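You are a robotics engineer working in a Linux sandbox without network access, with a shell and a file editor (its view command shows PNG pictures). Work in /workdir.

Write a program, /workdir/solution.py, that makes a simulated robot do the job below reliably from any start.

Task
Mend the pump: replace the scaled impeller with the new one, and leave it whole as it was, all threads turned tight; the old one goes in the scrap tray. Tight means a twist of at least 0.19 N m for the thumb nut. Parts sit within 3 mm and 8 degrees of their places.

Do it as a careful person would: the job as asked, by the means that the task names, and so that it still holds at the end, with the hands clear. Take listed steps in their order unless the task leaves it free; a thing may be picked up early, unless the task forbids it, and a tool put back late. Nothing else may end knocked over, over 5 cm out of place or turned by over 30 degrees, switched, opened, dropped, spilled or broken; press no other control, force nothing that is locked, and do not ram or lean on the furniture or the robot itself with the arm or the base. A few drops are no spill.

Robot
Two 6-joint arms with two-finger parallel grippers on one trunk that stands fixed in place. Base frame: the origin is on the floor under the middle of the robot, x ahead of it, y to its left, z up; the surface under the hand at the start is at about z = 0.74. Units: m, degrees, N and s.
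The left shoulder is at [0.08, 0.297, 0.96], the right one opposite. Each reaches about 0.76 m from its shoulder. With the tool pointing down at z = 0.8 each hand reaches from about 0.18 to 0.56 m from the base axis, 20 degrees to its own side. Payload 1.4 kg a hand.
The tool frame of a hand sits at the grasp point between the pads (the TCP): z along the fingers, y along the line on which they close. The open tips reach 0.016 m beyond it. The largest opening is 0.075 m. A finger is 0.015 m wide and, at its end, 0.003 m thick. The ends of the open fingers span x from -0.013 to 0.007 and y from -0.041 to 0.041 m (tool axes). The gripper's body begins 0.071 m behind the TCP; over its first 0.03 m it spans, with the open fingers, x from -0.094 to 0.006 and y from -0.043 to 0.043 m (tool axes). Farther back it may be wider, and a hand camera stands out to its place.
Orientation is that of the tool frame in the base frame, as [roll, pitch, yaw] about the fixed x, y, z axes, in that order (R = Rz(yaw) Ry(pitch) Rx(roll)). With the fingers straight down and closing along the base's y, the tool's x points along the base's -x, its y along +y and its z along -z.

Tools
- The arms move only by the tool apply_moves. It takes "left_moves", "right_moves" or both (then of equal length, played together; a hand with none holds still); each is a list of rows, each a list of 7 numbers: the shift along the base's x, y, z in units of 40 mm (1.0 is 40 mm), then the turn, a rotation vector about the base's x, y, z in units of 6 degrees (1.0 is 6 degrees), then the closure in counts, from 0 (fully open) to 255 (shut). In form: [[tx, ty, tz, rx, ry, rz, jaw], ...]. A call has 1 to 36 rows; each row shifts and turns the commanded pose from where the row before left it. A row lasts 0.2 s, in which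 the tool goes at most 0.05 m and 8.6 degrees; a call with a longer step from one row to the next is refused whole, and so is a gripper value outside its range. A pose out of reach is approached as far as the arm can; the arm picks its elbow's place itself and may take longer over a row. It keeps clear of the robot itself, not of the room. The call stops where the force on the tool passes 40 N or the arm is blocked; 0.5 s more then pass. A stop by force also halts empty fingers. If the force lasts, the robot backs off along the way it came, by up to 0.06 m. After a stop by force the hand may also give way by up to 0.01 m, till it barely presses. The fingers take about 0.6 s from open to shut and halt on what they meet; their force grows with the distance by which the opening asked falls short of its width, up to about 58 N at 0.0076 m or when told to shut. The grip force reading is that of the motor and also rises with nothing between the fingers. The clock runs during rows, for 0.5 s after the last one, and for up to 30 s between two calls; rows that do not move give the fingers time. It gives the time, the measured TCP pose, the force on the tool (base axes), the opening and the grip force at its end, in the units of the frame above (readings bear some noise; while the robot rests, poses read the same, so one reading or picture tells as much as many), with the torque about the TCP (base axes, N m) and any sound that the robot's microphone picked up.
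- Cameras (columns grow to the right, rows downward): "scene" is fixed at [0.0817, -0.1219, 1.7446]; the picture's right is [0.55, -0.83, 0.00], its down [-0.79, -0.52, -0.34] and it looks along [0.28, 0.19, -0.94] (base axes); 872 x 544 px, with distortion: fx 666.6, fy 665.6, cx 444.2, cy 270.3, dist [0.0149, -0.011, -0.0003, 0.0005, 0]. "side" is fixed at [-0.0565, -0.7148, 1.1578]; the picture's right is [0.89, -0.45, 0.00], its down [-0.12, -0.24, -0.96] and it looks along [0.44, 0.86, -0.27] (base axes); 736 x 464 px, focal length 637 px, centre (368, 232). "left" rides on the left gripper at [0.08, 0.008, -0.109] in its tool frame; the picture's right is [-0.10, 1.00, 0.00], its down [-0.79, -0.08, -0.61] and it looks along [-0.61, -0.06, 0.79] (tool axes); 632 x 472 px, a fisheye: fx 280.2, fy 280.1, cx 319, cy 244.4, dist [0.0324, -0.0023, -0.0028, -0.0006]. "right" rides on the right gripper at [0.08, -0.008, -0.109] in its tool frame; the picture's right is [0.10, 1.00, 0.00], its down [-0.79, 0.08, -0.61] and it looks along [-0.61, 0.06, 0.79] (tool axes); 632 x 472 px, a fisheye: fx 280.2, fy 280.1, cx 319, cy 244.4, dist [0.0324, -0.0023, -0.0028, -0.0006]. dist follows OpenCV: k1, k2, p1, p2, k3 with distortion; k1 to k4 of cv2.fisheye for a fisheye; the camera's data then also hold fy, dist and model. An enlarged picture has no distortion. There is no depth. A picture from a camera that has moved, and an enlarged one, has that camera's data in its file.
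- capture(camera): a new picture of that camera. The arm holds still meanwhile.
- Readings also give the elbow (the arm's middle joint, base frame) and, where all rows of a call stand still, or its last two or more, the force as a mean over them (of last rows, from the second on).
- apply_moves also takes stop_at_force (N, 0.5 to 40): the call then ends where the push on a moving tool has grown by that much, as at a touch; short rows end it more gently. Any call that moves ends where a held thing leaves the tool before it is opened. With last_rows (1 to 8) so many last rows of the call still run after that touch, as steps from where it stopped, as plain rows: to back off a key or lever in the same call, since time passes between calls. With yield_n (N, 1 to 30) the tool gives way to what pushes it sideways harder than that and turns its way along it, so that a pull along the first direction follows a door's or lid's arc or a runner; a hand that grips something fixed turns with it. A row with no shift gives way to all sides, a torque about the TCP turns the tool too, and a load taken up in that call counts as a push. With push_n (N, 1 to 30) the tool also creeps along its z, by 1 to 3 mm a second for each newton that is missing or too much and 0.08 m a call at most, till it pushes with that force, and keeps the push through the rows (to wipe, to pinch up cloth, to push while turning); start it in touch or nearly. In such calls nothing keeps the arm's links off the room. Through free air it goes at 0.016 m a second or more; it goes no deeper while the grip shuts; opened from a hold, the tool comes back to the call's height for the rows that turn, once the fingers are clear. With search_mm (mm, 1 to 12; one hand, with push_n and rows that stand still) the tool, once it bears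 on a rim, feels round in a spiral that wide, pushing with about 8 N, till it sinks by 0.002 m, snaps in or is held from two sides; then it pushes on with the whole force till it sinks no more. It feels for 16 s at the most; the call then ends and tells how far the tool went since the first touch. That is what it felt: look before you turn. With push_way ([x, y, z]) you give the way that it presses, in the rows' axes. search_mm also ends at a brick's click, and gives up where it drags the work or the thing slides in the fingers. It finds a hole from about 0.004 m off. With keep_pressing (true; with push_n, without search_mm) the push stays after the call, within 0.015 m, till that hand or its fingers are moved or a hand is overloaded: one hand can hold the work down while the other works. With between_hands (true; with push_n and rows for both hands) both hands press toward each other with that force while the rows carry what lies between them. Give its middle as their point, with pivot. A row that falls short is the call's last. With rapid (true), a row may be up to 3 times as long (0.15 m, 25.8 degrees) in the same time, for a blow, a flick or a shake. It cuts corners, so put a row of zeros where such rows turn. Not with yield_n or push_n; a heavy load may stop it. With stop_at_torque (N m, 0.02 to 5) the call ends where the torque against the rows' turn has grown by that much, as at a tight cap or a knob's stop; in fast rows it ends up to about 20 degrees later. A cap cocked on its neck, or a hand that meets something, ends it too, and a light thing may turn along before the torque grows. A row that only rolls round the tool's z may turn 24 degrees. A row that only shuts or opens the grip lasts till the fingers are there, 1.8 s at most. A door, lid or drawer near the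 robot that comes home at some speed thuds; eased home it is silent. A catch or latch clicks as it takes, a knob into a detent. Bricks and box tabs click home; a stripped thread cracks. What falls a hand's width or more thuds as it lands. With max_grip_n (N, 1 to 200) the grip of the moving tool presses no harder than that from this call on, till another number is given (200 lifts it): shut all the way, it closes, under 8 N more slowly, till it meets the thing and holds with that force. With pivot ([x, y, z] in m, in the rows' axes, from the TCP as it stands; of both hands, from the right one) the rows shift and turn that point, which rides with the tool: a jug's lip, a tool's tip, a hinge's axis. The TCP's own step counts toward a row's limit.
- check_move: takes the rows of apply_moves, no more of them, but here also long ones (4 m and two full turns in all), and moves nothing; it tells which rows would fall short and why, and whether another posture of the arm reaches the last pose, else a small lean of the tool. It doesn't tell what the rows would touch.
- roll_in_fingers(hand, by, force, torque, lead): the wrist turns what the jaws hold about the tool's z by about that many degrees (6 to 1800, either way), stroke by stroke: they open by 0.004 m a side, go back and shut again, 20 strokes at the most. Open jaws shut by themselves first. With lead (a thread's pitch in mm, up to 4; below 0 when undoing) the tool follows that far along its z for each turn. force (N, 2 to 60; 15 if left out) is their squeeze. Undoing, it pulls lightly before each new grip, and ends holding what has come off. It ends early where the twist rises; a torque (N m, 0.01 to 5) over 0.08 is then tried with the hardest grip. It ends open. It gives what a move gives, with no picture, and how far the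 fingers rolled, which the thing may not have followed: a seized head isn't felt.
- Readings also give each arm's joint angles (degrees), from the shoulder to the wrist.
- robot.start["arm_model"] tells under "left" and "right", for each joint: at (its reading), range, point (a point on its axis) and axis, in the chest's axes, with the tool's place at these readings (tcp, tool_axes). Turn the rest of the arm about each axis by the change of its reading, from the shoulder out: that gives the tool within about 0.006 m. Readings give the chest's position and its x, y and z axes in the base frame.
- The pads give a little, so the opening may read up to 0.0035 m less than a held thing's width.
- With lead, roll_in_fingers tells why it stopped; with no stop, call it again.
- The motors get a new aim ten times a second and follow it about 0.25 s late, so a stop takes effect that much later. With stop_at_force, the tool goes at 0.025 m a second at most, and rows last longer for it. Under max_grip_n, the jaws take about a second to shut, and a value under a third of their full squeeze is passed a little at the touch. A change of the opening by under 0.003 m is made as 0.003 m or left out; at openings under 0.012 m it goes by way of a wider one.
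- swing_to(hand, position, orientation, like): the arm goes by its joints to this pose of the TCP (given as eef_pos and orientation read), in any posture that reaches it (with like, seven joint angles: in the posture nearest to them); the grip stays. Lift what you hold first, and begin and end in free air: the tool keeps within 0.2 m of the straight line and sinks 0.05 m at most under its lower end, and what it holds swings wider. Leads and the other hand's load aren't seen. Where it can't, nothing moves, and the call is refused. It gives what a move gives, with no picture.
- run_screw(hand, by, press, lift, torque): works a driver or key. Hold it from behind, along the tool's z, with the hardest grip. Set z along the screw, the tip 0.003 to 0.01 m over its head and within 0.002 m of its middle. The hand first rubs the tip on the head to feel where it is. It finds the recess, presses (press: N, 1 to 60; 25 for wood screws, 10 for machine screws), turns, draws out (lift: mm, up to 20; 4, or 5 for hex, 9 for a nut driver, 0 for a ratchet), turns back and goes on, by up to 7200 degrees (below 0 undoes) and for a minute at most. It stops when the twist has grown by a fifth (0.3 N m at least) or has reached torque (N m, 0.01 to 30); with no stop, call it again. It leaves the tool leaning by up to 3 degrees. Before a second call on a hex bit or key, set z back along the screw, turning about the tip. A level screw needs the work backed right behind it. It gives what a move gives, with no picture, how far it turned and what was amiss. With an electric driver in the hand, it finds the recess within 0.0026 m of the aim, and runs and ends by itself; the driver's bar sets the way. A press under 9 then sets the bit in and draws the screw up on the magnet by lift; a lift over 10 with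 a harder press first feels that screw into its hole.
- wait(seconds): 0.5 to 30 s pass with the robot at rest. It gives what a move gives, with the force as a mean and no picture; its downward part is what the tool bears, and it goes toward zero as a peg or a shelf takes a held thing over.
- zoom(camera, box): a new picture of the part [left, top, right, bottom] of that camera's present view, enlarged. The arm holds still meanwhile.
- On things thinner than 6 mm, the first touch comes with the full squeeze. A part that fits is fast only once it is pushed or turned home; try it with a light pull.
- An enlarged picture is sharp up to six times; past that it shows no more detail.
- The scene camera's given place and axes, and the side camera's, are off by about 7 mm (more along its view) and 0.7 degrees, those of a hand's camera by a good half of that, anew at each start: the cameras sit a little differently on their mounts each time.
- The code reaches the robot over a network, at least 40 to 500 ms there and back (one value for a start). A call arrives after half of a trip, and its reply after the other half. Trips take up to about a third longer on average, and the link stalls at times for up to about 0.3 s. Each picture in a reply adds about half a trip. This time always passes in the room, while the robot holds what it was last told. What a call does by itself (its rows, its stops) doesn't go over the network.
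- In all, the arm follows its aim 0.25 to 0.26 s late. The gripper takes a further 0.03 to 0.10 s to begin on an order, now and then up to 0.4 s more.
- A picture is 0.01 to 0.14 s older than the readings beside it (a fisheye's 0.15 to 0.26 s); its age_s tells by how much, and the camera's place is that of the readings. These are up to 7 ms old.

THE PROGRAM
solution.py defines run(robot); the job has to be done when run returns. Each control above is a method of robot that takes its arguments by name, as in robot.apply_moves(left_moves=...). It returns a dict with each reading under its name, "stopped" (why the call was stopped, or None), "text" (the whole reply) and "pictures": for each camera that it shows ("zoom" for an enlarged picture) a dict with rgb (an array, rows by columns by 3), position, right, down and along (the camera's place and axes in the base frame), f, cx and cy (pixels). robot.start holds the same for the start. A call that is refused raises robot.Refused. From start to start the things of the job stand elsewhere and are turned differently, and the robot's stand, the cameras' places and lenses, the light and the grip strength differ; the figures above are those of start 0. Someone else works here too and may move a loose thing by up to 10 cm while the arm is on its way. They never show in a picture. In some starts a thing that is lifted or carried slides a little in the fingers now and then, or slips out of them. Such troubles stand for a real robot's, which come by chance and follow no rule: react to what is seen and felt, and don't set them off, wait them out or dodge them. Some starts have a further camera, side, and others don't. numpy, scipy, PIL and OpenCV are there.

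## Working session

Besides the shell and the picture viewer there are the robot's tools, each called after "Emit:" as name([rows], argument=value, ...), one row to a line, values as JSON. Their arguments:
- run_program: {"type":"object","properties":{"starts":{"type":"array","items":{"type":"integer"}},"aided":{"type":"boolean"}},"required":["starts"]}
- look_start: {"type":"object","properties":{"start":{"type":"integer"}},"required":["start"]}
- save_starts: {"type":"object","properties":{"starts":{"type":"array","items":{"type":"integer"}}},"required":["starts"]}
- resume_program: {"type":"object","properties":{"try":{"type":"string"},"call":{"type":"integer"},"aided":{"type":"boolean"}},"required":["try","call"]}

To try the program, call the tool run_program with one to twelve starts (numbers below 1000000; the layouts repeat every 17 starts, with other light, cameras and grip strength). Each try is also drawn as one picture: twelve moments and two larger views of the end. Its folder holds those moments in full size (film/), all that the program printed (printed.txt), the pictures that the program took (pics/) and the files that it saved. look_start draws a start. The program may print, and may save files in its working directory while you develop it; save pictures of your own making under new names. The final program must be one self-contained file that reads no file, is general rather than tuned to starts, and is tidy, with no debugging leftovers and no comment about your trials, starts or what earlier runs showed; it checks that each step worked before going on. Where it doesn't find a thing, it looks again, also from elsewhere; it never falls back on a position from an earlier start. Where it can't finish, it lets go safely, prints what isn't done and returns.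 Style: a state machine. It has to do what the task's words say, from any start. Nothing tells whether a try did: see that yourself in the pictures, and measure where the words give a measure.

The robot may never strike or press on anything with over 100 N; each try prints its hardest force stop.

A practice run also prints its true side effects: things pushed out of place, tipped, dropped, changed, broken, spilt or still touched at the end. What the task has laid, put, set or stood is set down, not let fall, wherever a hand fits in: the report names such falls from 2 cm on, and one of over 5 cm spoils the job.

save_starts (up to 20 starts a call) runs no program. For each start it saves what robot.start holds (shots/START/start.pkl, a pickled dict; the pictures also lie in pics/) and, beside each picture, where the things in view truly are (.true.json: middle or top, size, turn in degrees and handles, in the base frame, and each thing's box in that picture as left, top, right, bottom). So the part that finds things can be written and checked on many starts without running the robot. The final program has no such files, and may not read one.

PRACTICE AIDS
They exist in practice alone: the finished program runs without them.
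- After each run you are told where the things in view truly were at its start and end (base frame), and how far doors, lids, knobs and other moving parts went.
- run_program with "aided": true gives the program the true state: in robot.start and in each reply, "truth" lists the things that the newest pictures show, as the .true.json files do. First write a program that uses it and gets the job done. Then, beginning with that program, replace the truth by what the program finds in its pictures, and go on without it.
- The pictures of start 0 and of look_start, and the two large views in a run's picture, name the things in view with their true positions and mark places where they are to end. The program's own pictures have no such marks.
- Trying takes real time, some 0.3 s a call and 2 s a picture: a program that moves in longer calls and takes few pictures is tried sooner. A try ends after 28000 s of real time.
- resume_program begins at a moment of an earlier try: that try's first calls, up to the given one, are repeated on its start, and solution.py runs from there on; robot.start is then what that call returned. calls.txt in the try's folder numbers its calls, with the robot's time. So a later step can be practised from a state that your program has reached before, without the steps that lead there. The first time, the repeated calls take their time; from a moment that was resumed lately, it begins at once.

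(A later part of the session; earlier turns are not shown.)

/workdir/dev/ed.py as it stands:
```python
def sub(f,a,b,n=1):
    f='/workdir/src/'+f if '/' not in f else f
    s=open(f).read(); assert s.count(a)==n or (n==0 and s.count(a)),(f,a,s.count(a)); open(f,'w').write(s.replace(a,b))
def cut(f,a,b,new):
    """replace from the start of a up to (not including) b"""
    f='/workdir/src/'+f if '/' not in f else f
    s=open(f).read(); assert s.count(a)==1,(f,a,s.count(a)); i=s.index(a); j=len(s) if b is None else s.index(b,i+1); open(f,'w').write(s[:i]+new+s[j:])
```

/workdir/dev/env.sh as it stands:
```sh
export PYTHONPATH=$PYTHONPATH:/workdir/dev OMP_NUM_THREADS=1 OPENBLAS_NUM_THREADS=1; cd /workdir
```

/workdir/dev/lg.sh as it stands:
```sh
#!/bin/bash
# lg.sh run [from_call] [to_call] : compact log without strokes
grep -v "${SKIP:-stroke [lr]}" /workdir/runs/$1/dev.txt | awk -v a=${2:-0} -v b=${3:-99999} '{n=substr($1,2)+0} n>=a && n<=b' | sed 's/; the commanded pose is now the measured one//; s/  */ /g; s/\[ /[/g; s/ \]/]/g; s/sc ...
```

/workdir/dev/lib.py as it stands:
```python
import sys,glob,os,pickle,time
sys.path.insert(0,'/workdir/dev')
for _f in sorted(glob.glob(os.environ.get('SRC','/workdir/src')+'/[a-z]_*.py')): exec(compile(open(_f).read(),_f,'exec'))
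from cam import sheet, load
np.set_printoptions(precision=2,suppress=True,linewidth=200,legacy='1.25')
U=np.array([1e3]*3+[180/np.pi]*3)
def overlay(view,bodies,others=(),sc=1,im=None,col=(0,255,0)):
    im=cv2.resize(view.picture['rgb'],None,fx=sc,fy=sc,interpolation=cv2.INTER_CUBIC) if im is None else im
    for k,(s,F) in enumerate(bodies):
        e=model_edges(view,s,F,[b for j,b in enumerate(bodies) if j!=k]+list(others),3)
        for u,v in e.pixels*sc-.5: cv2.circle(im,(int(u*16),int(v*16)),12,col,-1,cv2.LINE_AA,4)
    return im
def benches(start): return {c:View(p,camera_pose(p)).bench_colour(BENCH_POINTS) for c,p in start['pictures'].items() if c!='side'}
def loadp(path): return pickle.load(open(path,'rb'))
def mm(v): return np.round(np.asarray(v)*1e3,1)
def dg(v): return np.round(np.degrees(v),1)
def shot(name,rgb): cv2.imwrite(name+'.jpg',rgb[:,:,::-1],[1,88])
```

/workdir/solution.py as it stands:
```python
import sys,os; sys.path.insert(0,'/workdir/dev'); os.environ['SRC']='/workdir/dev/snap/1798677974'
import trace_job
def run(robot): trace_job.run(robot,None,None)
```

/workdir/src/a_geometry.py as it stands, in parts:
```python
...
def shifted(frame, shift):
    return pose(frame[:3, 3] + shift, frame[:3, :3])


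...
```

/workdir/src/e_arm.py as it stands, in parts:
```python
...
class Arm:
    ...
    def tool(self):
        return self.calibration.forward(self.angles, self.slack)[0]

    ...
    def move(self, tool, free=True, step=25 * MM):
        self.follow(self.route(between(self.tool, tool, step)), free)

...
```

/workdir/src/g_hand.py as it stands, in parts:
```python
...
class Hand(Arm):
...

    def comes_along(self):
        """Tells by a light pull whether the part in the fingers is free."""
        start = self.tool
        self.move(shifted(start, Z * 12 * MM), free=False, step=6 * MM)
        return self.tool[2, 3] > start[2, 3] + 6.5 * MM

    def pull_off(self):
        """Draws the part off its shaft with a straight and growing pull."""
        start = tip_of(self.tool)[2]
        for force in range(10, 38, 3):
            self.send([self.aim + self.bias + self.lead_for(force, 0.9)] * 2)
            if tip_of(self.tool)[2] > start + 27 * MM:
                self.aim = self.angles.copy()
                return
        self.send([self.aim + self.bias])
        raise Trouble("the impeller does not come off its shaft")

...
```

```bash
cd /workdir; cat src/a_geometry.py src/b_models.py src/d_finding.py
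```

```text
from collections import Counter
from enum import Enum, auto
from operator import attrgetter

import cv2
import numpy as np
from scipy.spatial import ConvexHull, cKDTree
from scipy.spatial.transform import Rotation

MM = 0.001
DEG = np.pi / 180
X, Y, Z = np.eye(3)


# ---------------------------------------------------------------- rigid motions

def turn(vector):
    return cv2.Rodrigues(np.asarray(vector, float))[0]


def turn_vector(matrix):
    return Rotation.from_matrix(matrix).as_rotvec()


def pose(position=(0, 0, 0), axes=None):
    result = np.eye(4)
    result[:3, 3] = position
    if axes is not None:
        result[:3, :3] = axes
    return result


def upright(position, yaw=0.0):
    return pose(position, turn(Z * yaw))


def inverse(frame):
    return pose(-frame[:3, :3].T @ frame[:3, 3], frame[:3, :3].T)


def apply(frame, points):
    return np.asarray(points) @ frame[:3, :3].T + frame[:3, 3]


def nudged(frame, step):
    """The frame shifted by step[:3] and turned about its own origin by step[3:]."""
    return pose(frame[:3, 3] + step[:3], turn(step[3:]) @ frame[:3, :3])


def shifted(frame, shift):
    return pose(frame[:3, 3] + shift, frame[:3, :3])


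def difference(frame, other):
    """The step that nudges other into frame."""
    return np.r_[frame[:3, 3] - other[:3, 3], turn_vector(frame[:3, :3] @ other[:3, :3].T)]


def heading(frame):
    return np.arctan2(frame[1, 0], frame[0, 0])


def lean(frame):
    return np.arccos(np.clip(frame[2, 2], -1, 1))


def wrap(angle, period=2 * np.pi):
    return (angle + period / 2) % period - period / 2


def norm(vectors):
    return np.linalg.norm(vectors, axis=-1)


def unit(vectors):
    return vectors / np.maximum(norm(vectors), 1e-12)[..., None]


def grid(centre, half, step):
    """Points on a level square grid, as rows of x, y and z."""
    x, y = (np.arange(-(h // step), h // step + 0.5) * step for h in np.broadcast_to(half, 2))
    return np.add(centre, np.stack(np.meshgrid(x, y, [0.0], indexing="ij"), -1).reshape(-1, 3))


def around(count):
    angles = (np.arange(count) + 0.5) * 2 * np.pi / count
    return np.c_[np.cos(angles), np.sin(angles)]


# ---------------------------------------------------------------- solids

class Solid:
    """A convex body of one colour. trust weighs its outline in a fit."""

    def __init__(self, corners, colour, trust=1.0, edges=()):
        self.colour, self.trust = colour, trust
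        self.corners = np.asarray(corners, float)
        self.planes = np.unique(ConvexHull(self.corners).equations.round(7), axis=0)
        self.edges = edges

    def hit(self, eye, rays):
        """How far along each ray the body is met; infinite where it is missed."""
        slope = rays @ self.planes[:, :3].T
        reach = -(self.planes[:, :3] @ eye + self.planes[:, 3]) / np.where(slope == 0, 1e-12, slope)
        enter = np.where(slope < 0, reach, -np.inf).max(axis=1)
        leave = np.where(slope >= 0, reach, np.inf).min(axis=1)
        return np.where((enter < leave) & (enter > 0), enter, np.inf)

    def gap(self, points):
        """About how far each point lies outside the body."""
        return (points @ self.planes[:, :3].T + self.planes[:, 3]).max(axis=-1)

    def outline(self, eye):
        """Points on the edges, and the edges' directions there."""
        points, directions = [np.empty((0, 3))], [np.empty((0, 3))]
        for first, second, count in self.edges:
            start, end = self.corners[first], self.corners[second]
            points.append(start + np.outer((np.arange(count) + 0.5) / count, end - start))
            directions.append(np.tile(unit(end - start), (count, 1)))
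        return np.vstack(points), np.vstack(directions)


class Rim(Solid):
    """An outline that hides nothing."""

    def hit(self, eye, rays):
        return np.full(len(rays), np.inf)

    def gap(self, points):
        return np.full(len(points), np.inf)


class Cylinder:
    """A round body that begins at foot and runs along one of the part's axes.

    rims tells which of its two ends have a sharp edge.
    """

    def __init__(self, foot, length, radius, colour, trust=1.0, axis=2, count=40, rims=(0, 1)):
        self.colour, self.trust, self.rims = colour, trust, rims
        self.foot, self.length, self.radius = np.asarray(foot, float), length, radius
        self.axis, self.across = np.eye(3)[axis], np.delete(np.eye(3), axis, axis=0)
        self.count = count
        rim = self.foot + radius * around(12) @ self.across
        self.corners = np.vstack([rim, rim + length * self.axis])

    def hit(self, eye, rays):
        centre, flat = self.across @ (eye - self.foot), rays @ self.across.T
        square, half = np.maximum((flat ** 2).sum(axis=1), 1e-12), flat @ centre
        gap = half ** 2 - square * (centre @ centre - self.radius ** 2)
        root = np.sqrt(np.maximum(gap, 0))
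        slope, level = rays @ self.axis + 1e-12, self.axis @ (eye - self.foot)
        ends = np.array([-level / slope, (self.length - level) / slope])
        enter = np.maximum((-half - root) / square, ends.min(axis=0))
        leave = np.minimum((-half + root) / square, ends.max(axis=0))
        return np.where((gap > 0) & (enter < leave) & (enter > 0), enter, np.inf)

    def gap(self, points):
        level = (points - self.foot) @ self.axis
        return np.maximum(norm((points - self.foot) @ self.across.T) - self.radius,
                          np.maximum(-level, level - self.length))

    def outline(self, eye):
        spokes = around(self.count) @ self.across
        rim, tangents = self.foot + self.radius * spokes, np.cross(self.axis, spokes)
        if self.length < MM:
            return rim + self.length * self.axis, tangents
        points = [rim + end * self.length * self.axis for end in self.rims]
        directions = [tangents] * len(points)
        toward = self.across.T @ self.across @ (eye - self.foot)
        cosine = min(self.radius / max(norm(toward), 1e-9), 1.0)
        count = self.count // 3
        heights = np.outer((np.arange(count) + 0.5) / count * self.length, self.axis)
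        for sine in np.array([-1, 1]) * np.sqrt(1 - cosine ** 2):
            spoke = cosine * unit(toward) + sine * np.cross(self.axis, unit(toward))
            points.append(self.foot + self.radius * spoke + heights)
            directions.append(np.tile(self.axis, (count, 1)))
        return np.vstack(points), np.vstack(directions)


def slab(centre, half, heights, colour, trust=1.0, corner=0.0, spacing=3.0, kind=Solid):
    """A plate with square or rounded corners, given in millimetres."""
    steps = np.linspace(0, np.pi / 2, 7) if corner else np.zeros(1)
    ring = np.array([
        np.add(centre, np.multiply(signs, np.subtract(half, corner)))
        + corner * np.array([np.cos(angle + k * np.pi / 2), np.sin(angle + k * np.pi / 2)])
        for k, signs in enumerate([(1, 1), (-1, 1), (-1, -1), (1, -1)]) for angle in steps])
    size = len(ring)
    corners = np.vstack([np.c_[ring, np.full(size, height)] for height in heights])
    pairs = [(size + k, size + (k + 1) % size) for k in range(size)]
    if heights[1] - heights[0] > 1:
        pairs += [(k, (k + 1) % size) for k in range(size)]
        pairs += [] if corner else [(k, size + k) for k in range(size)]
    edges = [(a, b, max(1, round(norm(corners[a] - corners[b]) / spacing))) for a, b in pairs]
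    return kind(corners * MM, colour, trust, edges)


def rod(foot, length, radius, colour, trust=1.0, **options):
    """A cylinder given in millimetres."""
    return Cylinder(np.multiply(foot, MM), length * MM, radius * MM, colour, trust, **options)


def cast(bodies, eye, rays):
    """Distance and colour of what each ray meets first. bodies holds (solids, pose) pairs."""
    depth, colour = np.full(len(rays), np.inf), np.full(len(rays), "", "U8")
    for solids, frame in bodies:
        local_eye, local_rays = apply(inverse(frame), eye), rays @ frame[:3, :3]
        for solid in solids:
            reach = solid.hit(local_eye, local_rays)
            nearer = reach < depth
            depth[nearer], colour[nearer] = reach[nearer], solid.colour
    return depth, colour


def gaps(bodies, points):
    """How far each point lies from the nearest of the bodies."""
    nearest = np.full(len(points), np.inf)
    for solids, frame in bodies:
        local = apply(inverse(frame), points)
        for solid in solids:
            nearest = np.minimum(nearest, solid.gap(local))
    return nearest


# ---------------------------------------------------------------- the pump and its parts
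# All places are in the pump's frame: its origin is on the bench under the shaft, z is up,
# the outlet points along -x. A part's origin is the middle of its underside.

STUD_Y = 54.0
STUD_TOP = 126.0
DECK = 80.0
POST = 36.1
SEAT = 87.0
SHAFT_TOP = 104.0
TRAY_FLOOR = 4.0

STAND = [
    slab((0, 0), (54.8, 84.8), (0, 11.9), "wood", 0.3, spacing=5),
    slab((-47.9, 0), (4.5, 24.9), (11.9, 12.1), "brass"),
    slab((0, 0), (35.9, 70.0), (74.8, 79.7), "black", corner=16),
    slab((0, 0), (30, 66), (12, 75), "", 0),
    slab((0, 0), (37, 33), (20, 66), "", 0),
    *[rod((43.9 * a, 73.9 * b, 11.9), 0.3, 4, "white", count=12) for a in (-1, 1) for b in (-1, 1)],
    *[rod((0, STUD_Y * side, DECK), 45.3, 2.87, "steel", count=24) for side in (-1, 1)],
    rod((0, 0, 81.4), 2.8, 24.9, "red", count=60),
    rod((0, 0, DECK), 7, 22.5, "black", 0),
    slab((0, 0), (3.5, 3.5), (SEAT, 102.5), "steel", spacing=1.5),
    slab((0, 0), (2.5, 2.5), (103.9, SHAFT_TOP), "steel", spacing=1.5),
]
TRAY = [
    slab((0, 0), (48.4, 48.4), (0.7, TRAY_FLOOR), "red", 0, corner=9.5),
    slab((0, 0), (48.8, 48.8), (0.9, 1.0), "red", corner=9.5, spacing=4, kind=Rim),
    slab((0, 0), (50, 50), (25.1, 25.2), "red", corner=9.5, spacing=4, kind=Rim),
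    *[slab((48 * side, 0), (0.6, 41), (0.9, 24.6), "red", 0) for side in (-1, 1)],
    *[slab((0, 48 * side), (41, 0.6), (0.9, 24.6), "red", 0) for side in (-1, 1)],
]


def housing(z=0.0):
    return [
        rod((0, 0, z), 36.0, 29.55, "white", count=60),
        rod((0, 0, z + 36.0), 26.0, 15.0, "white"),
        rod((0, 0, z + 62.0), 0.1, 11.35, ""),
        rod((-57, 0, z + 20.0), 37, 10.55, "white", axis=0),
        rod((-57.1, 0, z + 20.0), 0.1, 7.3, "", axis=0, count=20),
        slab((0, 0), (1.9, 50), (z, z + 33.5), "white", 0.3),
        *[rod((0, STUD_Y * side, z), POST, 9.0, "white") for side in (-1, 1)],
        *[rod((0, STUD_Y * side, z + POST), 0.1, 3.42, "", 2.0, count=16) for side in (-1, 1)],
    ]


def nut(y=0.0, z=0.0):
    return [
        rod((0, y, z), 4.7, 6, "brass", 0.5),
        rod((0, y, z + 4.7), 9.7, 12.95, "brass", 0.6, count=48, rims=[0]),
        rod((0, y, z + 14.4), 0.9, 12.15, "brass", count=60),
        rod((0, y, z + 15.3), 0.1, 3.38, "", 1.5, count=20),
    ]


def impeller(colour):
    return [
        rod((0, 0, 0), 1.9, 21.55, colour, count=60),
        rod((0, 0, 1.9), 20.8, 8.53, colour),
        rod((0, 0, 24.1), 0.1, 7.1, colour, 0.5),
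        slab((0, 0), (21.2, 1.1), (1.9, 13.2), colour, spacing=1.5),
        slab((0, 0), (1.1, 21.2), (1.9, 13.2), colour, spacing=1.5),
    ]


COVERED_STAND = STAND + housing(DECK)
WHOLE_PUMP = COVERED_STAND + nut(STUD_Y, DECK + POST) + nut(-STUD_Y, DECK + POST)


# ---------------------------------------------------------------- the gripper, in tool axes

TIP = np.array([0.3, 0, 16]) * MM
WIDEST = 75 * MM
FINGER_SECTIONS = [
    # z, far x, inner y, outer y at the near edge
    (15.6, -5.9, 0.0, 2.8), (-5, -23.1, 0.25, 6.5), (-22, -39.4, 1.55, 12.0), (-58, -85.0, 2.5, 24.0)]
FINGER_EDGES = [
    # the two ends, the number of points, and whether the edge shows from inside or outside
    ((-5.67, 0, 16), (-23.11, 0.23, -5), 14, "inner"),
    ((-23.11, 0.23, -5), (-39.43, 1.55, -22), 10, "inner"),
    ((-4.17, 0, 16), (4.5, 0, 16), 6, "inner"),
    ((6.3, 3.27, 13), (6.3, 6.99, -8), 16, "outer"),
    ((6.3, 11.19, -20), (6.3, 20.4, -42), 14, "outer"),
    ((6.3, 0.2, 15.21), (6.3, 1.2, 15.21), 5, "end"),
]
GRIPPER_BODY = [slab((-44, 0), (50, 52), (-101, -60), "black", 0)]
BODY_POINTS = np.vstack([
    grid((-44, 0, -71), (50, 50), 12.5), grid((-44, 0, -120), (50, 50), 25), grid((-44, 0, -190), (50, 50), 25),
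    grid((82, 0, -104), (16, 24), 8), grid((90, 0, -130), (16, 24), 8)]) * MM


def finger_solids(side):
    rings = [[(x, side * y, z) for x in (6.3, far) for y in (inner, outer)]
             for z, far, inner, outer in FINGER_SECTIONS]
    return [Solid(np.array(a + b) * MM, "finger", 0) for a, b in zip(rings, rings[1:])]


FINGERS = {side: finger_solids(side) for side in (-1, 1)}


def gripper(tool, width):
    """The gripper as (solids, pose) pairs."""
    return [(GRIPPER_BODY, tool)] + [
        (FINGERS[side], tool @ pose(Y * side * width / 2)) for side in (-1, 1)]


def finger_points(width):
    """Points all over the ends of both fingers."""
    sections, heights = np.array(FINGER_SECTIONS[::-1]), np.arange(16.0, -59, -4)
    far, inner, outer = (np.interp(heights, sections[:, 0], sections[:, k]) for k in (1, 2, 3))
    finger = np.vstack([np.c_[6.3 + share * (far - 6.3), y, heights]
                        for share in np.linspace(0, 1, 4) for y in (inner, outer)]) * MM + Y * width / 2
    return np.vstack([finger, finger * (1, -1, 1)])


def finger_outline(width, eye):
    """Points and directions of the finger edges that stand out against the background."""
    points, directions = [], []
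    for side in (-1, 1):
        aside = width / 2 - side * eye[1]
        for start, end, count, kind in FINGER_EDGES:
            if (kind == "inner" and aside < 8 * MM) or (kind == "outer" and aside > 40 * MM):
                continue
            line = np.linspace(start, end, 2 * count + 1)[1::2] * MM + Y * width / 2
            points.append(line * (1, side, 1))
            directions.append(np.tile(unit(np.subtract(end, start) * (1, side, 1)), (count, 1)))
    return np.vstack(points), np.vstack(directions)


# ---------------------------------------------------------------- finding things

def resting_poses(solids, balance, period):
    """The ways in which a part can lie on a level surface, the upright one first."""
    corners = np.vstack([solid.corners for solid in solids])
    planes = ConvexHull(corners).equations
    poses, downs = [np.eye(4)], [-Z]
    for plane in planes[np.argsort(-(planes[:, :3] @ balance + planes[:, 3]))]:
        down = plane[:3]
        foot = balance - down * (down @ balance + plane[3])
        bearing = wrap(np.arctan2(down[1], down[0]), max(period, 1e-6))
        alike = np.r_[np.hypot(*down[:2]) * np.array([np.cos(bearing), np.sin(bearing)]), down[2]]
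        if (planes[:, :3] @ foot + planes[:, 3]).max() < 0.05 * MM and norm(alike - downs).min() > 0.3:
            axis = np.cross(down, -Z)
            axes = turn(np.arccos(-down[2]) * (unit(axis) if norm(axis) > 1e-6 else X))
            poses.append(pose(-axes @ foot, axes))
            downs.append(alike)
    return poses


def search(view, solids, poses, places, step, others=(), count=1):
    """Tries a model in each pose on each place. Gives the best guesses, the very best first.

    With a count over one, each pose gives that many guesses, on places well apart.
    """
    places = places[view.contains(view.project(places))]
    if not len(places):
        return []
    centre = np.median(places, axis=0)
    maps = edge_maps(view, 0.6 * step * view.pixels_per_metre(centre))
    found = []
    for rest in poses:
        frame, shifts = shifted(rest, centre), places - centre
        template = Template(view, maps, solids, frame, others, 12 + len(solids) // 3)
        merit = np.concatenate([template.merit(lambda points: points + some[:, None])
                                for some in np.array_split(shifts, len(shifts) // 2000 + 1)])
        for _ in range(count):
            best = merit.argmax()
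            found.append((merit[best], shifted(frame, shifts[best])))
            merit[norm(shifts - shifts[best]) < 25 * MM] = -np.inf
    return [frame for merit, frame in sorted(found, key=lambda guess: -guess[0]) if np.isfinite(merit)]


def apart(frames, distance):
    """The frames without those that lie near an earlier one."""
    kept = []
    for frame in frames:
        if all(norm(frame[:3, 3] - other[:3, 3]) > distance for other in kept):
            kept.append(frame)
    return kept


def turns_of(rest, period, step):
    return [upright((0, 0, 0), yaw) @ rest
            for yaw in np.linspace(0, period, max(1, round(period / step)), endpoint=False)]


def best_turn(view, solids, frame, others, period):
    """The frame, turned about its own axis to where its edges suit the picture best."""
    def contrast(candidate):
        edges = model_edges(view, solids, candidate, others, 6)
        return edges.contrast(edges.points)

    yaws = np.arange(-period / 2, period / 2, 3 * DEG)
    return max((frame @ upright((0, 0, 0), yaw) for yaw in yaws), key=contrast)
```

```bash
cd /workdir; SKIP=zzz dev/lg.sh 025_start7 88 120; echo; SKIP=zzz dev/lg.sh 025_start3 88 115
```

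```text
c89 stroke r z 118.6 tz -0.13 net -0.21 drift [1. 0.7 1.7] tip [-0.9 -52.9 124.7] yaw 111.4 p 14.9 w 24.4 F [-0. 0. -0.]
c91 stroke r z 119.1 tz -0.08 net -0.16 drift [1.2 0.8 1.8] tip [-0.5 -53.4 125.] yaw 111.5 p 14.8 w 24.8 F [-3. -1. -0.]
c93 stroke r z 119.5 tz -0.08 net -0.16 drift [1.5 0.3 1.4] tip [-0.3 -54.3 126.2] yaw 111.5 p 14.7 w 24.4 F [-3. -0. -0.]
c95 stroke r z 120.0 tz -0.15 net -0.23 drift [1.7 0.4 1.5] tip [-1. -53.2 126.] yaw 111.4 p 15.0 w 24.4 F [-3. -0. -0.]
c97 stroke r z 120.5 tz -0.11 net -0.19 drift [2.1 0.5 1.8] tip [-0.7 -53.9 125.4] yaw 111.5 p 14.8 w 24.8 F [-12. -4. -2.]
c98 spot nut 1.00 n 76 [-1. -54.4 120.5] lean 0.1 yaw -0.0 TRUE [0. -54. 121.] tilt 0 yaw 260.0
c100 stroke r z 120.9 tz -0.11 net -0.19 drift [1.6 0.4 1.6] tip [-0.8 -53.3 126.2] yaw 111.3 p 15.0 w 24.4 F [-10. -4. 0.]
c101 along False 1.5
c103 stroke r z 121.4 tz -0.1 net -0.18 drift [1.4 0.6 1.7] tip [-1. -52.9 127.4] yaw 111.4 p 15.1 w 24.4 F [-13. -5. -1.]
c104 along False 1.0
c106 stroke r z 121.9 tz -0.1 net -0.18 drift [1.7 1. 2.2] tip [-0.8 -52.9 127.4] yaw 111.7 p 15.1 w 24.8 F [-11. -3. 0.]
c107 along False 6.2
c108 !! None thud
c109 PRINT UNSCREW_NUT: the fingers did not keep hold of the nut
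c109 STEP 5 RECOVER cpu 20
c110 STEP 6 FIND_PARTS cpu 20
c117 find nut scene 0.45 n 48 [-180.6 -98.4 0.4] lean 1.8 yaw -0.1 TRUE [-119. 113. 0.] tilt 0 yaw -26.0 cpu 18.1
c117 STEP 7 LIFT_HOUSING cpu 39
c119 sight r True 0.88 n 595 [-0. -0. 0.7 -0. -0.3 -0.5]
c120 spot housing 0.97 n 359 [-0.1 0.2 79.9] lean 0.2 yaw -0.1 TRUE [-14. 0. 80.] tilt 0 yaw 0.0

c88 stroke r z 117.9 tz -0.12 net -0.20 drift [0.8 0.4 0.8] tip [-1.1 -55.4 123.7] yaw 110.2 p 14.3 w 24.3 F [-12. -5. 1.]
c90 stroke r z 118.3 tz -0.09 net -0.17 drift [0.9 0. 1.5] tip [-0.5 -56.2 123.3] yaw 110.3 p 14.2 w 24.8 F [1. 1. 1.]
c92 stroke r z 118.8 tz -0.11 net -0.19 drift [1.2 0.3 1.7] tip [-0.9 -55.3 125.3] yaw 110.6 p 14.4 w 24.5 F [-8. -3. -0.]
c94 stroke r z 119.3 tz -0.12 net -0.20 drift [1.6 0.4 1.4] tip [-0.9 -55.6 126.] yaw 110.3 p 14.4 w 24.3 F [-6. -2. -0.]
c96 stroke r z 119.7 tz -0.09 net -0.17 drift [1.4 0.5 1.6] tip [-0.7 -55.5 125.8] yaw 110.2 p 14.3 w 24.8 F [-4. -1. -0.]
c97 spot nut 1.00 n 76 [-0.1 -54.8 119.7] lean 0.1 yaw -0.0 TRUE [0. -54. 121.] tilt 0 yaw 262.0
c99 stroke r z 120.2 tz -0.09 net -0.18 drift [1.2 0.8 1.7] tip [-1. -55.6 126.] yaw 110.3 p 14.2 w 24.5 F [-13. -5. -0.]
c101 stroke r z 120.7 tz -0.15 net -0.23 drift [1. 0.9 1.5] tip [-1.2 -54.9 126.4] yaw 110.5 p 14.3 w 24.3 F [-14. -5. -0.]
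c103 stroke r z 121.1 tz -0.07 net -0.16 drift [1.4 0.8 1.2] tip [-1.2 -54.1 127.5] yaw 110.7 p 14.7 w 24.8 F [-2. 1. -0.]
c104 along False 6.1
c105 !! None thud
c106 PRINT UNSCREW_NUT: the fingers did not keep hold of the nut
c106 STEP 5 RECOVER cpu 20
c107 STEP 6 FIND_PARTS cpu 20
c111 find nut scene 0.91 n 97 [32.1 -236.5 13.2] lean 91.2 yaw -67.9 TRUE [25. -239. -3.] tilt 90 yaw 202.0 cpu 7.3
c111 STEP 7 LIFT_HOUSING cpu 27
c113 sight r True 0.87 n 601 [0.7 -0.5 0.5 0.1 -0.2 -0.3]
c114 spot housing 0.97 n 358 [0. 0.1 80.1] lean 0.2 yaw 0.1 TRUE [-14. 1. 80.] tilt 0 yaw 0.0
```

```bash
cd /workdir; . dev/env.sh; python - <<'E'
from ed import *
cut('src/g_hand.py','    def comes_along','    def pull_off','''    def comes_along(self):
        """Tells by a light pull whether the part in the fingers is free."""
        start = self.tool
        for pull, rise in ((12 * MM, 3 * MM), (22 * MM, 9 * MM)):
            self.move(shifted(start, Z * pull), free=False, step=6 * MM)
            if self.tool[2, 3] < start[2, 3] + rise:
                return False
        return True

''')
E
cat dev/st.sh; for r in 023_start0 023_start1 023_start3 023_start7 024_start0 024_start1 024_start3 024_start7 025_start3 025_start7; do echo == $r; grep -h -E '!!' runs/$r/dev.txt | cut -c1-110 | head -12; done
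```

```text
#!/bin/bash
# st.sh run... : steps and troubles on one line
for r in "$@"; do echo "== $r"; grep -E "STEP|PRINT|!!|Error|END" /workdir/runs/$r/dev.txt | grep -v "RECOVER cpu\|PRINT.*stopped in\|torque against" | sed 's/; the commanded pose is now the measured one//; s/ cpu.*//; s/STEP [0-9]* //; s/ t[0-9]* */ /; s/PRINT [A-Z_]*: /!/; s/stopped in row [0-9]* //; s/ None//; s/the //g' | cut -c1-70 | awk '{printf "%s | ", $0} END {print ""}' | cut -c1-${W:-1500}; done
== 023_start0
c87 t178    !! stopped in row 6 (left hand): the force on the tool passed its limit at 40 N (the readings are 
c88 t180    !! stopped in row 5 (left hand): the force on the tool passed its limit at 40 N (the readings are 
c89 t181    !! stopped in row 6 (left hand): the force on the tool passed its limit at 40 N (the readings are 
c90 t183    !! stopped in row 5 (left hand): the force on the tool passed its limit at 40 N (the readings are 
c91 t184    !! stopped in row 5 (left hand): the force on the tool passed its limit at 40 N (the readings are 
c92 t186    !! stopped in row 5 (left hand): the force on the tool passed its limit at 40 N (the readings are 
c93 t188    !! stopped in row 5 (left hand): the force on the tool passed its limit at 40 N (the readings are 
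c94 t190    !! stopped in row 5 (left hand): the force on the tool passed its limit at 40 N (the readings are 
c95 t191    !! stopped in row 5 (left hand): the force on the tool passed its limit at 40 N (the readings are 
c96 t193    !! stopped in row 5 (left hand): the force on the tool passed its limit at 40 N (the readings are 
c97 t195    !! stopped in row 5 (left hand): the force on the tool passed its limit at 40 N (the readings are 
c98 t196    !! stopped in row 5 (left hand): the force on the tool passed its limit at 40 N (the readings are 
== 023_start1
c142 t315    !! stopped in row 2 (right hand): the arm was blocked; the commanded pose is now the measured one
c160 t337    !! stopped in row 2 (right hand): the arm was blocked; the commanded pose is now the measured one
c176 t357    !! stopped in row 2 (right hand): the arm was blocked; the commanded pose is now the measured one
c192 t378    !! stopped in row 2 (right hand): the arm was blocked; the commanded pose is now the measured one
c208 t398    !! stopped in row 2 (right hand): the arm was blocked; the commanded pose is now the measured one
c224 t418    !! stopped in row 2 (right hand): the arm was blocked; the commanded pose is now the measured one
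c240 t439    !! stopped in row 2 (right hand): the arm was blocked; the commanded pose is now the measured one
c255 t458    !! stopped in row 2 (right hand): the arm was blocked; the commanded pose is now the measured one
c272 t480    !! stopped in row 2 (right hand): the arm was blocked; the commanded pose is now the measured one
c288 t500    !! stopped in row 2 (right hand): the arm was blocked; the commanded pose is now the measured one
c304 t521    !! stopped in row 2 (right hand): the arm was blocked; the commanded pose is now the measured one
c320 t541    !! stopped in row 2 (right hand): the arm was blocked; the commanded pose is now the measured one
== 023_start3
c139 t332    !! stopped in row 2 (left hand): the arm was blocked; the commanded pose is now the measured one 
c156 t355    !! stopped in row 2 (left hand): the arm was blocked; the commanded pose is now the measured one 
c173 t377    !! stopped in row 2 (left hand): the arm was blocked; the commanded pose is now the measured one 
c189 t399    !! stopped in row 2 (left hand): the arm was blocked; the commanded pose is now the measured one 
c204 t420    !! stopped in row 2 (left hand): the arm was blocked; the commanded pose is now the measured one 
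c219 t441    !! stopped in row 2 (left hand): the arm was blocked; the commanded pose is now the measured one 
c236 t464    !! stopped in row 2 (left hand): the arm was blocked; the commanded pose is now the measured one 
== 023_start7
c336 t665    !! stopped in row 9 (right hand): the held thing left the tool; the commanded pose is now the mea
c343 t676    !! stopped in row 9 (right hand): the held thing left the tool; the commanded pose is now the mea
c446 t803    !! stopped in row 9 (right hand): the held thing left the tool; the commanded pose is now the mea
c460 t830    !! stopped in row 9 (right hand): the held thing left the tool; the commanded pose is now the mea
c467 t842    !! stopped in row 8 (right hand): the held thing left the tool; the commanded pose is now the mea
c475 t854    !! stopped in row 10 (right hand): the held thing left the tool; the commanded pose is now the me
c482 t866    !! stopped in row 9 (right hand): the held thing left the tool; the commanded pose is now the mea
c489 t877    !! stopped in row 9 (right hand): the held thing left the tool; the commanded pose is now the mea
c496 t889    !! stopped in row 10 (right hand): the held thing left the tool; the commanded pose is now the me
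== 024_start0
c342 t642    !! stopped in row 6 (left hand): the held thing left the tool; the commanded pose is now the meas
c350 t654    !! stopped in row 6 (left hand): the held thing left the tool; the commanded pose is now the meas
c358 t665    !! stopped in row 6 (left hand): the held thing left the tool; the commanded pose is now the meas
c365 t676    !! stopped in row 6 (left hand): the held thing left the tool; the commanded pose is now the meas
== 024_start1
c235 t458    !! stopped in row 3 (right hand): it sank and bears again, or is held from two sides; the command
c303 t621    !! stopped in row 3 (right hand): it sank and bears again, or is held from two sides; the command
== 024_start3
c149 t343    !! stopped in row 2 (left hand): the force on the tool passed its limit at 40 N (the readings are
c471 t970    !! stopped in row 4 (right hand): the held thing left the tool; the commanded pose is now the mea
c479 t983    !! stopped in row 6 (right hand): the held thing left the tool; the commanded pose is now the mea
c498 t1018    !! stopped in row 6 (right hand): the held thing left the tool; the commanded pose is now the me
c506 t1031    !! stopped in row 6 (right hand): the held thing left the tool; the commanded pose is now the me
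c513 t1044    !! stopped in row 6 (right hand): the held thing left the tool; the commanded pose is now the me
c520 t1056    !! stopped in row 6 (right hand): the held thing left the tool; the commanded pose is now the me
c529 t1073    !! stopped in row 6 (right hand): the held thing left the tool; the commanded pose is now the me
c536 t1084    !! stopped in row 6 (right hand): the held thing left the tool; the commanded pose is now the me
c543 t1096    !! stopped in row 6 (right hand): the held thing left the tool; the commanded pose is now the me
c550 t1108    !! stopped in row 6 (right hand): the held thing left the tool; the commanded pose is now the me
c557 t1121    !! stopped in row 6 (right hand): the held thing left the tool; the commanded pose is now the me
== 024_start7
c565 t1060    !! None thud
c626 t1190    !! stopped in row 5 (right hand): the held thing left the tool; the commanded pose is now the me
== 025_start3
c105 t280    !! None thud
c142 t351    !! stopped in row 2 (left hand): the arm was blocked; the commanded pose is now the measured one 
c163 t379    !! stopped in row 2 (left hand): the arm was blocked; the commanded pose is now the measured one 
c345 t707    !! stopped in row 9 (right hand): the torque grew by the amount asked; the commanded pose is now 
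== 025_start7
c108 t284    !! None thud
c297 t637    !! stopped in row 11 (right hand): the torque grew by the amount asked; the commanded pose is now
```

```bash
cd /workdir; cat dev/trace_job.py; cat dev/build.py
```

```text
"""Runs the job with logging (dev.txt), overlays (ov/) and checkpoints (ck/STEP_cCALL.pkl)."""
import lib, io, functools, traceback
from lib import *
class Tap:
    def __init__(s,robot): s.r=robot; s.start=robot.start; s.calls=0; s.log=[]; s.Refused=robot.Refused; s.t=0
    def __getstate__(s): return dict(start=s.start,calls=s.calls,log=[],t=s.t)
    def __setstate__(s,d): s.__dict__.update(d)
    def attach(s,robot): s.r=robot; s.Refused=robot.Refused
    def __getattr__(s,name):
        if name.startswith('_') or name=='r': raise AttributeError(name)
        def call(**kw):
            rep=getattr(s.r,name)(**kw); s.calls+=1; s.t=rep.get('t',s.t)
            s.log.append((s.calls,name,kw,{k:v for k,v in rep.items() if k!='pictures'}))
            if rep.get('truth'): LAST['truth']=rep['truth']
            if rep.get('stopped') or rep.get('heard'): log('   !!',rep.get('stopped'),rep.get('heard'))
            return rep
        return call
CONST={n:getattr(lib,n) for n in ('NUT','HOUSING','OLD_IMPELLER','NEW_IMPELLER','STAND','TRAY')}
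CONST.update({n+'.solids':c.solids for n,c in list(CONST.items()) if isinstance(c,Shape)})
CONST.update({f'{n}.g{k}':g for n,c in list(CONST.items()) if isinstance(c,Shape) for k,g in enumerate(c.grips)})
class P(pickle.Pickler):
    def persistent_id(s,o): return next((n for n,c in CONST.items() if c is o),None)
class Un(pickle.Unpickler):
    def persistent_load(s,n): return CONST[n]
def restore(path): return Un(open(path,'rb')).load()
LOG=None; TAP=None; LAST={}
def log(*a):
    if LOG: print(f'c{TAP.calls} t{TAP.t:.0f}',*a,file=LOG,flush=True)
def fr(F): return 'None' if F is None else f'{mm(F[:3,3])} lean {dg(lean(F))} yaw {dg(heading(F))}'
def truth(part,F):
    """true place of the thing nearest to F, in the pump frame"""
    L=[x for x in LAST.get('truth',[]) if 'centre' in x and x['name'].split()[-1]==part.name.split()[-1] and (part.name==x['name'] or 'impeller' not in part.name)]
    if not L: return ''
    o=LAST.setdefault('origin',None)
    if o is None:
        c=next((x['centre'] for x in TAP.start.get('truth',[]) if x['name']=='scaled impeller'),None)
        if c is None: return ''
        o=LAST['origin']=np.array([c[0],c[1],.74])
    ref=np.zeros(3) if F is None else F[:3,3]
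    x=min(L,key=lambda x:norm(x['centre']-o-ref)); c=x['centre']-o
    return f" TRUE {mm(np.r_[c[:2],x['foot_top_z'][0]-.74])} tilt {x.get('tilt')} yaw {x['yaw']+90}"
def hs(h): return f"tip {mm(tip_of(h.tool))} yaw {dg(facing(h.tool))} p {dg(pitch_of(h.tool))} w {mm(h.width)} F {np.round(h.reply[h.name+'_force'],0)}"
def after(owner,name,report):
    f=getattr(owner,name)
    @functools.wraps(f)
    def g(*a,**k):
        pre=(a[0].tool if isinstance(a[0],Arm) else None); t0=time.process_time()
        try: r=f(*a,**k)
        except Trouble as e:
            if name in('spot','check_hold','pick','insert'): report(pre,'TROUBLE',*a,**k)
            raise
        LAST['cpu']=time.process_time()-t0; report(pre,r,*a,**k); return r
    setattr(owner,name,g)
def picture(tag):
    best=LAST.pop('best',None)
    if best and LOG:
        v,s,f,o=best
        try: shot(f'ov/{TAP.calls:04d}_{tag}',overlay(v,[(s,f.frame)],o))
        except Exception: pass
        return f'score {f.score:.2f} n {f.points:.0f}'
    return ''
def on_locate(pre,f,view,solids,guess,spread,others=(),*a,**k):
    b=LAST.get('best')
    if b is None or b[0] is not view or f.merit>b[2].merit: LAST['best']=(view,solids,f,others)
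def install():
    after(lib,'locate',on_locate)
    after(lib,'locate_fingers',lambda pre,f,*a:log('  fingers',round(f.score,2),mm(f.frame[:3,3])))
    after(Hand,'try_sight',lambda pre,r,h:log('  sight',h.name[0],r,picture('sight'),np.round(difference(h.tool@pose(TIP),pre@pose(TIP))*U,1)))
    after(Hand,'spot',lambda pre,r,h,p:log('  spot',p.name,r or '',picture('spot'),fr(p.frame),truth(p,p.frame)))
    after(Hand,'check_hold',lambda pre,r,h:log('  hold',r if isinstance(r,str) else '',picture('hold'),fr(h.carried),'rel',mm(apply(h.hold,Z*h.grip.height)),truth(h.part,h.carried)))
    after(Hand,'is_bare',lambda pre,r,h,g:log('  bare',r,mm(g[:2,3])))
    after(Hand,'pick',lambda pre,r,h,p,g,t:log('  pick',h.name[0],p.name,r,hs(h),'plan',mm(tip_of(t))))
    after(Hand,'align',lambda pre,r,h,*a:log('  align',fr(h.carried),truth(h.part,h.carried)))
    after(Hand,'insert',lambda pre,r,h,g:log('  insert',r or '',fr(h.carried),hs(h)))
    after(Hand,'comes_along',lambda pre,r,h:log('  along',r,mm(h.tool[2,3]-pre[2,3])))
    after(Hand,'steer_down',lambda pre,r,h,m:log('  steered',r,fr(h.carried),truth(h.part,h.carried)))
    after(Hand,'press',lambda pre,r,h,g,f:log('  press',fr(h.carried),hs(h)))
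    after(Hand,'pull_off',lambda pre,r,h:log('  pulled',fr(h.carried),hs(h)))
    after(Hand,'let_go',lambda pre,r,h:log('  let_go',fr(pre@h.hold),hs(h)))
    after(Hand,'grip_nut',lambda pre,r,h,n,o,**k:log('  stroke' if k.get('rapid') else '  wring',h.name[0],f'z {mm(n.frame[2,3])} tz {h.twist} net {h.net_twist:.2f} drift {mm(h.drift)}',hs(h)))
    after(Job,'plan_strokes',lambda pre,r,j,n:log('  strokes',r[0].name,dg(np.array(r[1:])),f"cpu {LAST['cpu']:.1f}"))
    after(Job,'find',lambda pre,r,j,p,c,v:log('  find',p.name,c.name,picture('find'),fr(p.frame),truth(p,p.frame),f"cpu {LAST['cpu']:.1f}"))
    after(Job,'find_pump',lambda pre,r,j:log('  pump',picture('pump'),fr(inverse(j.hands[0].calibration.base))))
def run(real,ck=None,until=None):
    global LOG,TAP
    os.makedirs('ov',exist_ok=True); os.makedirs('ck',exist_ok=True); LOG=open('dev.txt','a'); install()
    if ck: job=restore(ck); TAP=job.robot; TAP.attach(real)
    else: TAP=Tap(real); job=Job(TAP)
    step=Job.step
    class Halt(Exception): pass
    def traced(j):
        P(open(f'ck/{j.steps:02d}_c{TAP.calls}.pkl','wb')).dump(j)
        if until is not None and j.steps>=until: raise Halt
        log(f'STEP {j.steps}',j.state.name,f'cpu {time.process_time():.0f}'); step(j)
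    Job.step=traced
    lib.print=lambda *a:log("PRINT",*a)
    try: job.run(); log('END',job.state.name,f'cpu {time.process_time():.0f}')
    except Halt: pass
    except Exception: log(traceback.format_exc()); raise
    finally: pickle.dump(TAP.log,open('calls.pkl','wb'))
"""build.py final -> solution.py from src;  build.py dev [checkpoint] [until] -> traced stub"""
import sys,glob
if sys.argv[1]=='final':
    open('/workdir/solution.py','w').write('\n'.join(open(f).read() for f in sorted(glob.glob('/workdir/src/[a-z]_*.py'))))
else:
    import time,os,shutil
    snap=f'/workdir/dev/snap/{int(time.time())}'; os.makedirs(snap)
    for f in glob.glob('/workdir/src/[a-z]_*.py'): shutil.copy(f,snap)
    ck=repr(sys.argv[2]) if len(sys.argv)>2 and sys.argv[2]!='-' else None; until=sys.argv[3] if len(sys.argv)>3 else 'None'
    open('/workdir/solution.py','w').write(f"import sys,os; sys.path.insert(0,'/workdir/dev'); os.environ['SRC']='{snap}'\nimport trace_job\ndef run(robot): trace_job.run(robot,{ck},{until})\n")
```

```bash
cd /workdir; . dev/env.sh; python - <<'E'
from ed import *
sub('dev/trace_job.py',"if until is not None and j.steps>=until: raise Halt","if until is not None and j.steps>=until or sum(j.failures.values())>=int(os.environ.get('MAXFAIL',7))+fail0: raise Halt")
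sub('dev/trace_job.py',"    step=Job.step\n","    step=Job.step; fail0=sum(job.failures.values())\n")
E
python dev/build.py dev; cat solution.py
```

```text
import sys,os; sys.path.insert(0,'/workdir/dev'); os.environ['SRC']='/workdir/dev/snap/1798679574'
import trace_job
def run(robot): trace_job.run(robot,None,None)
```

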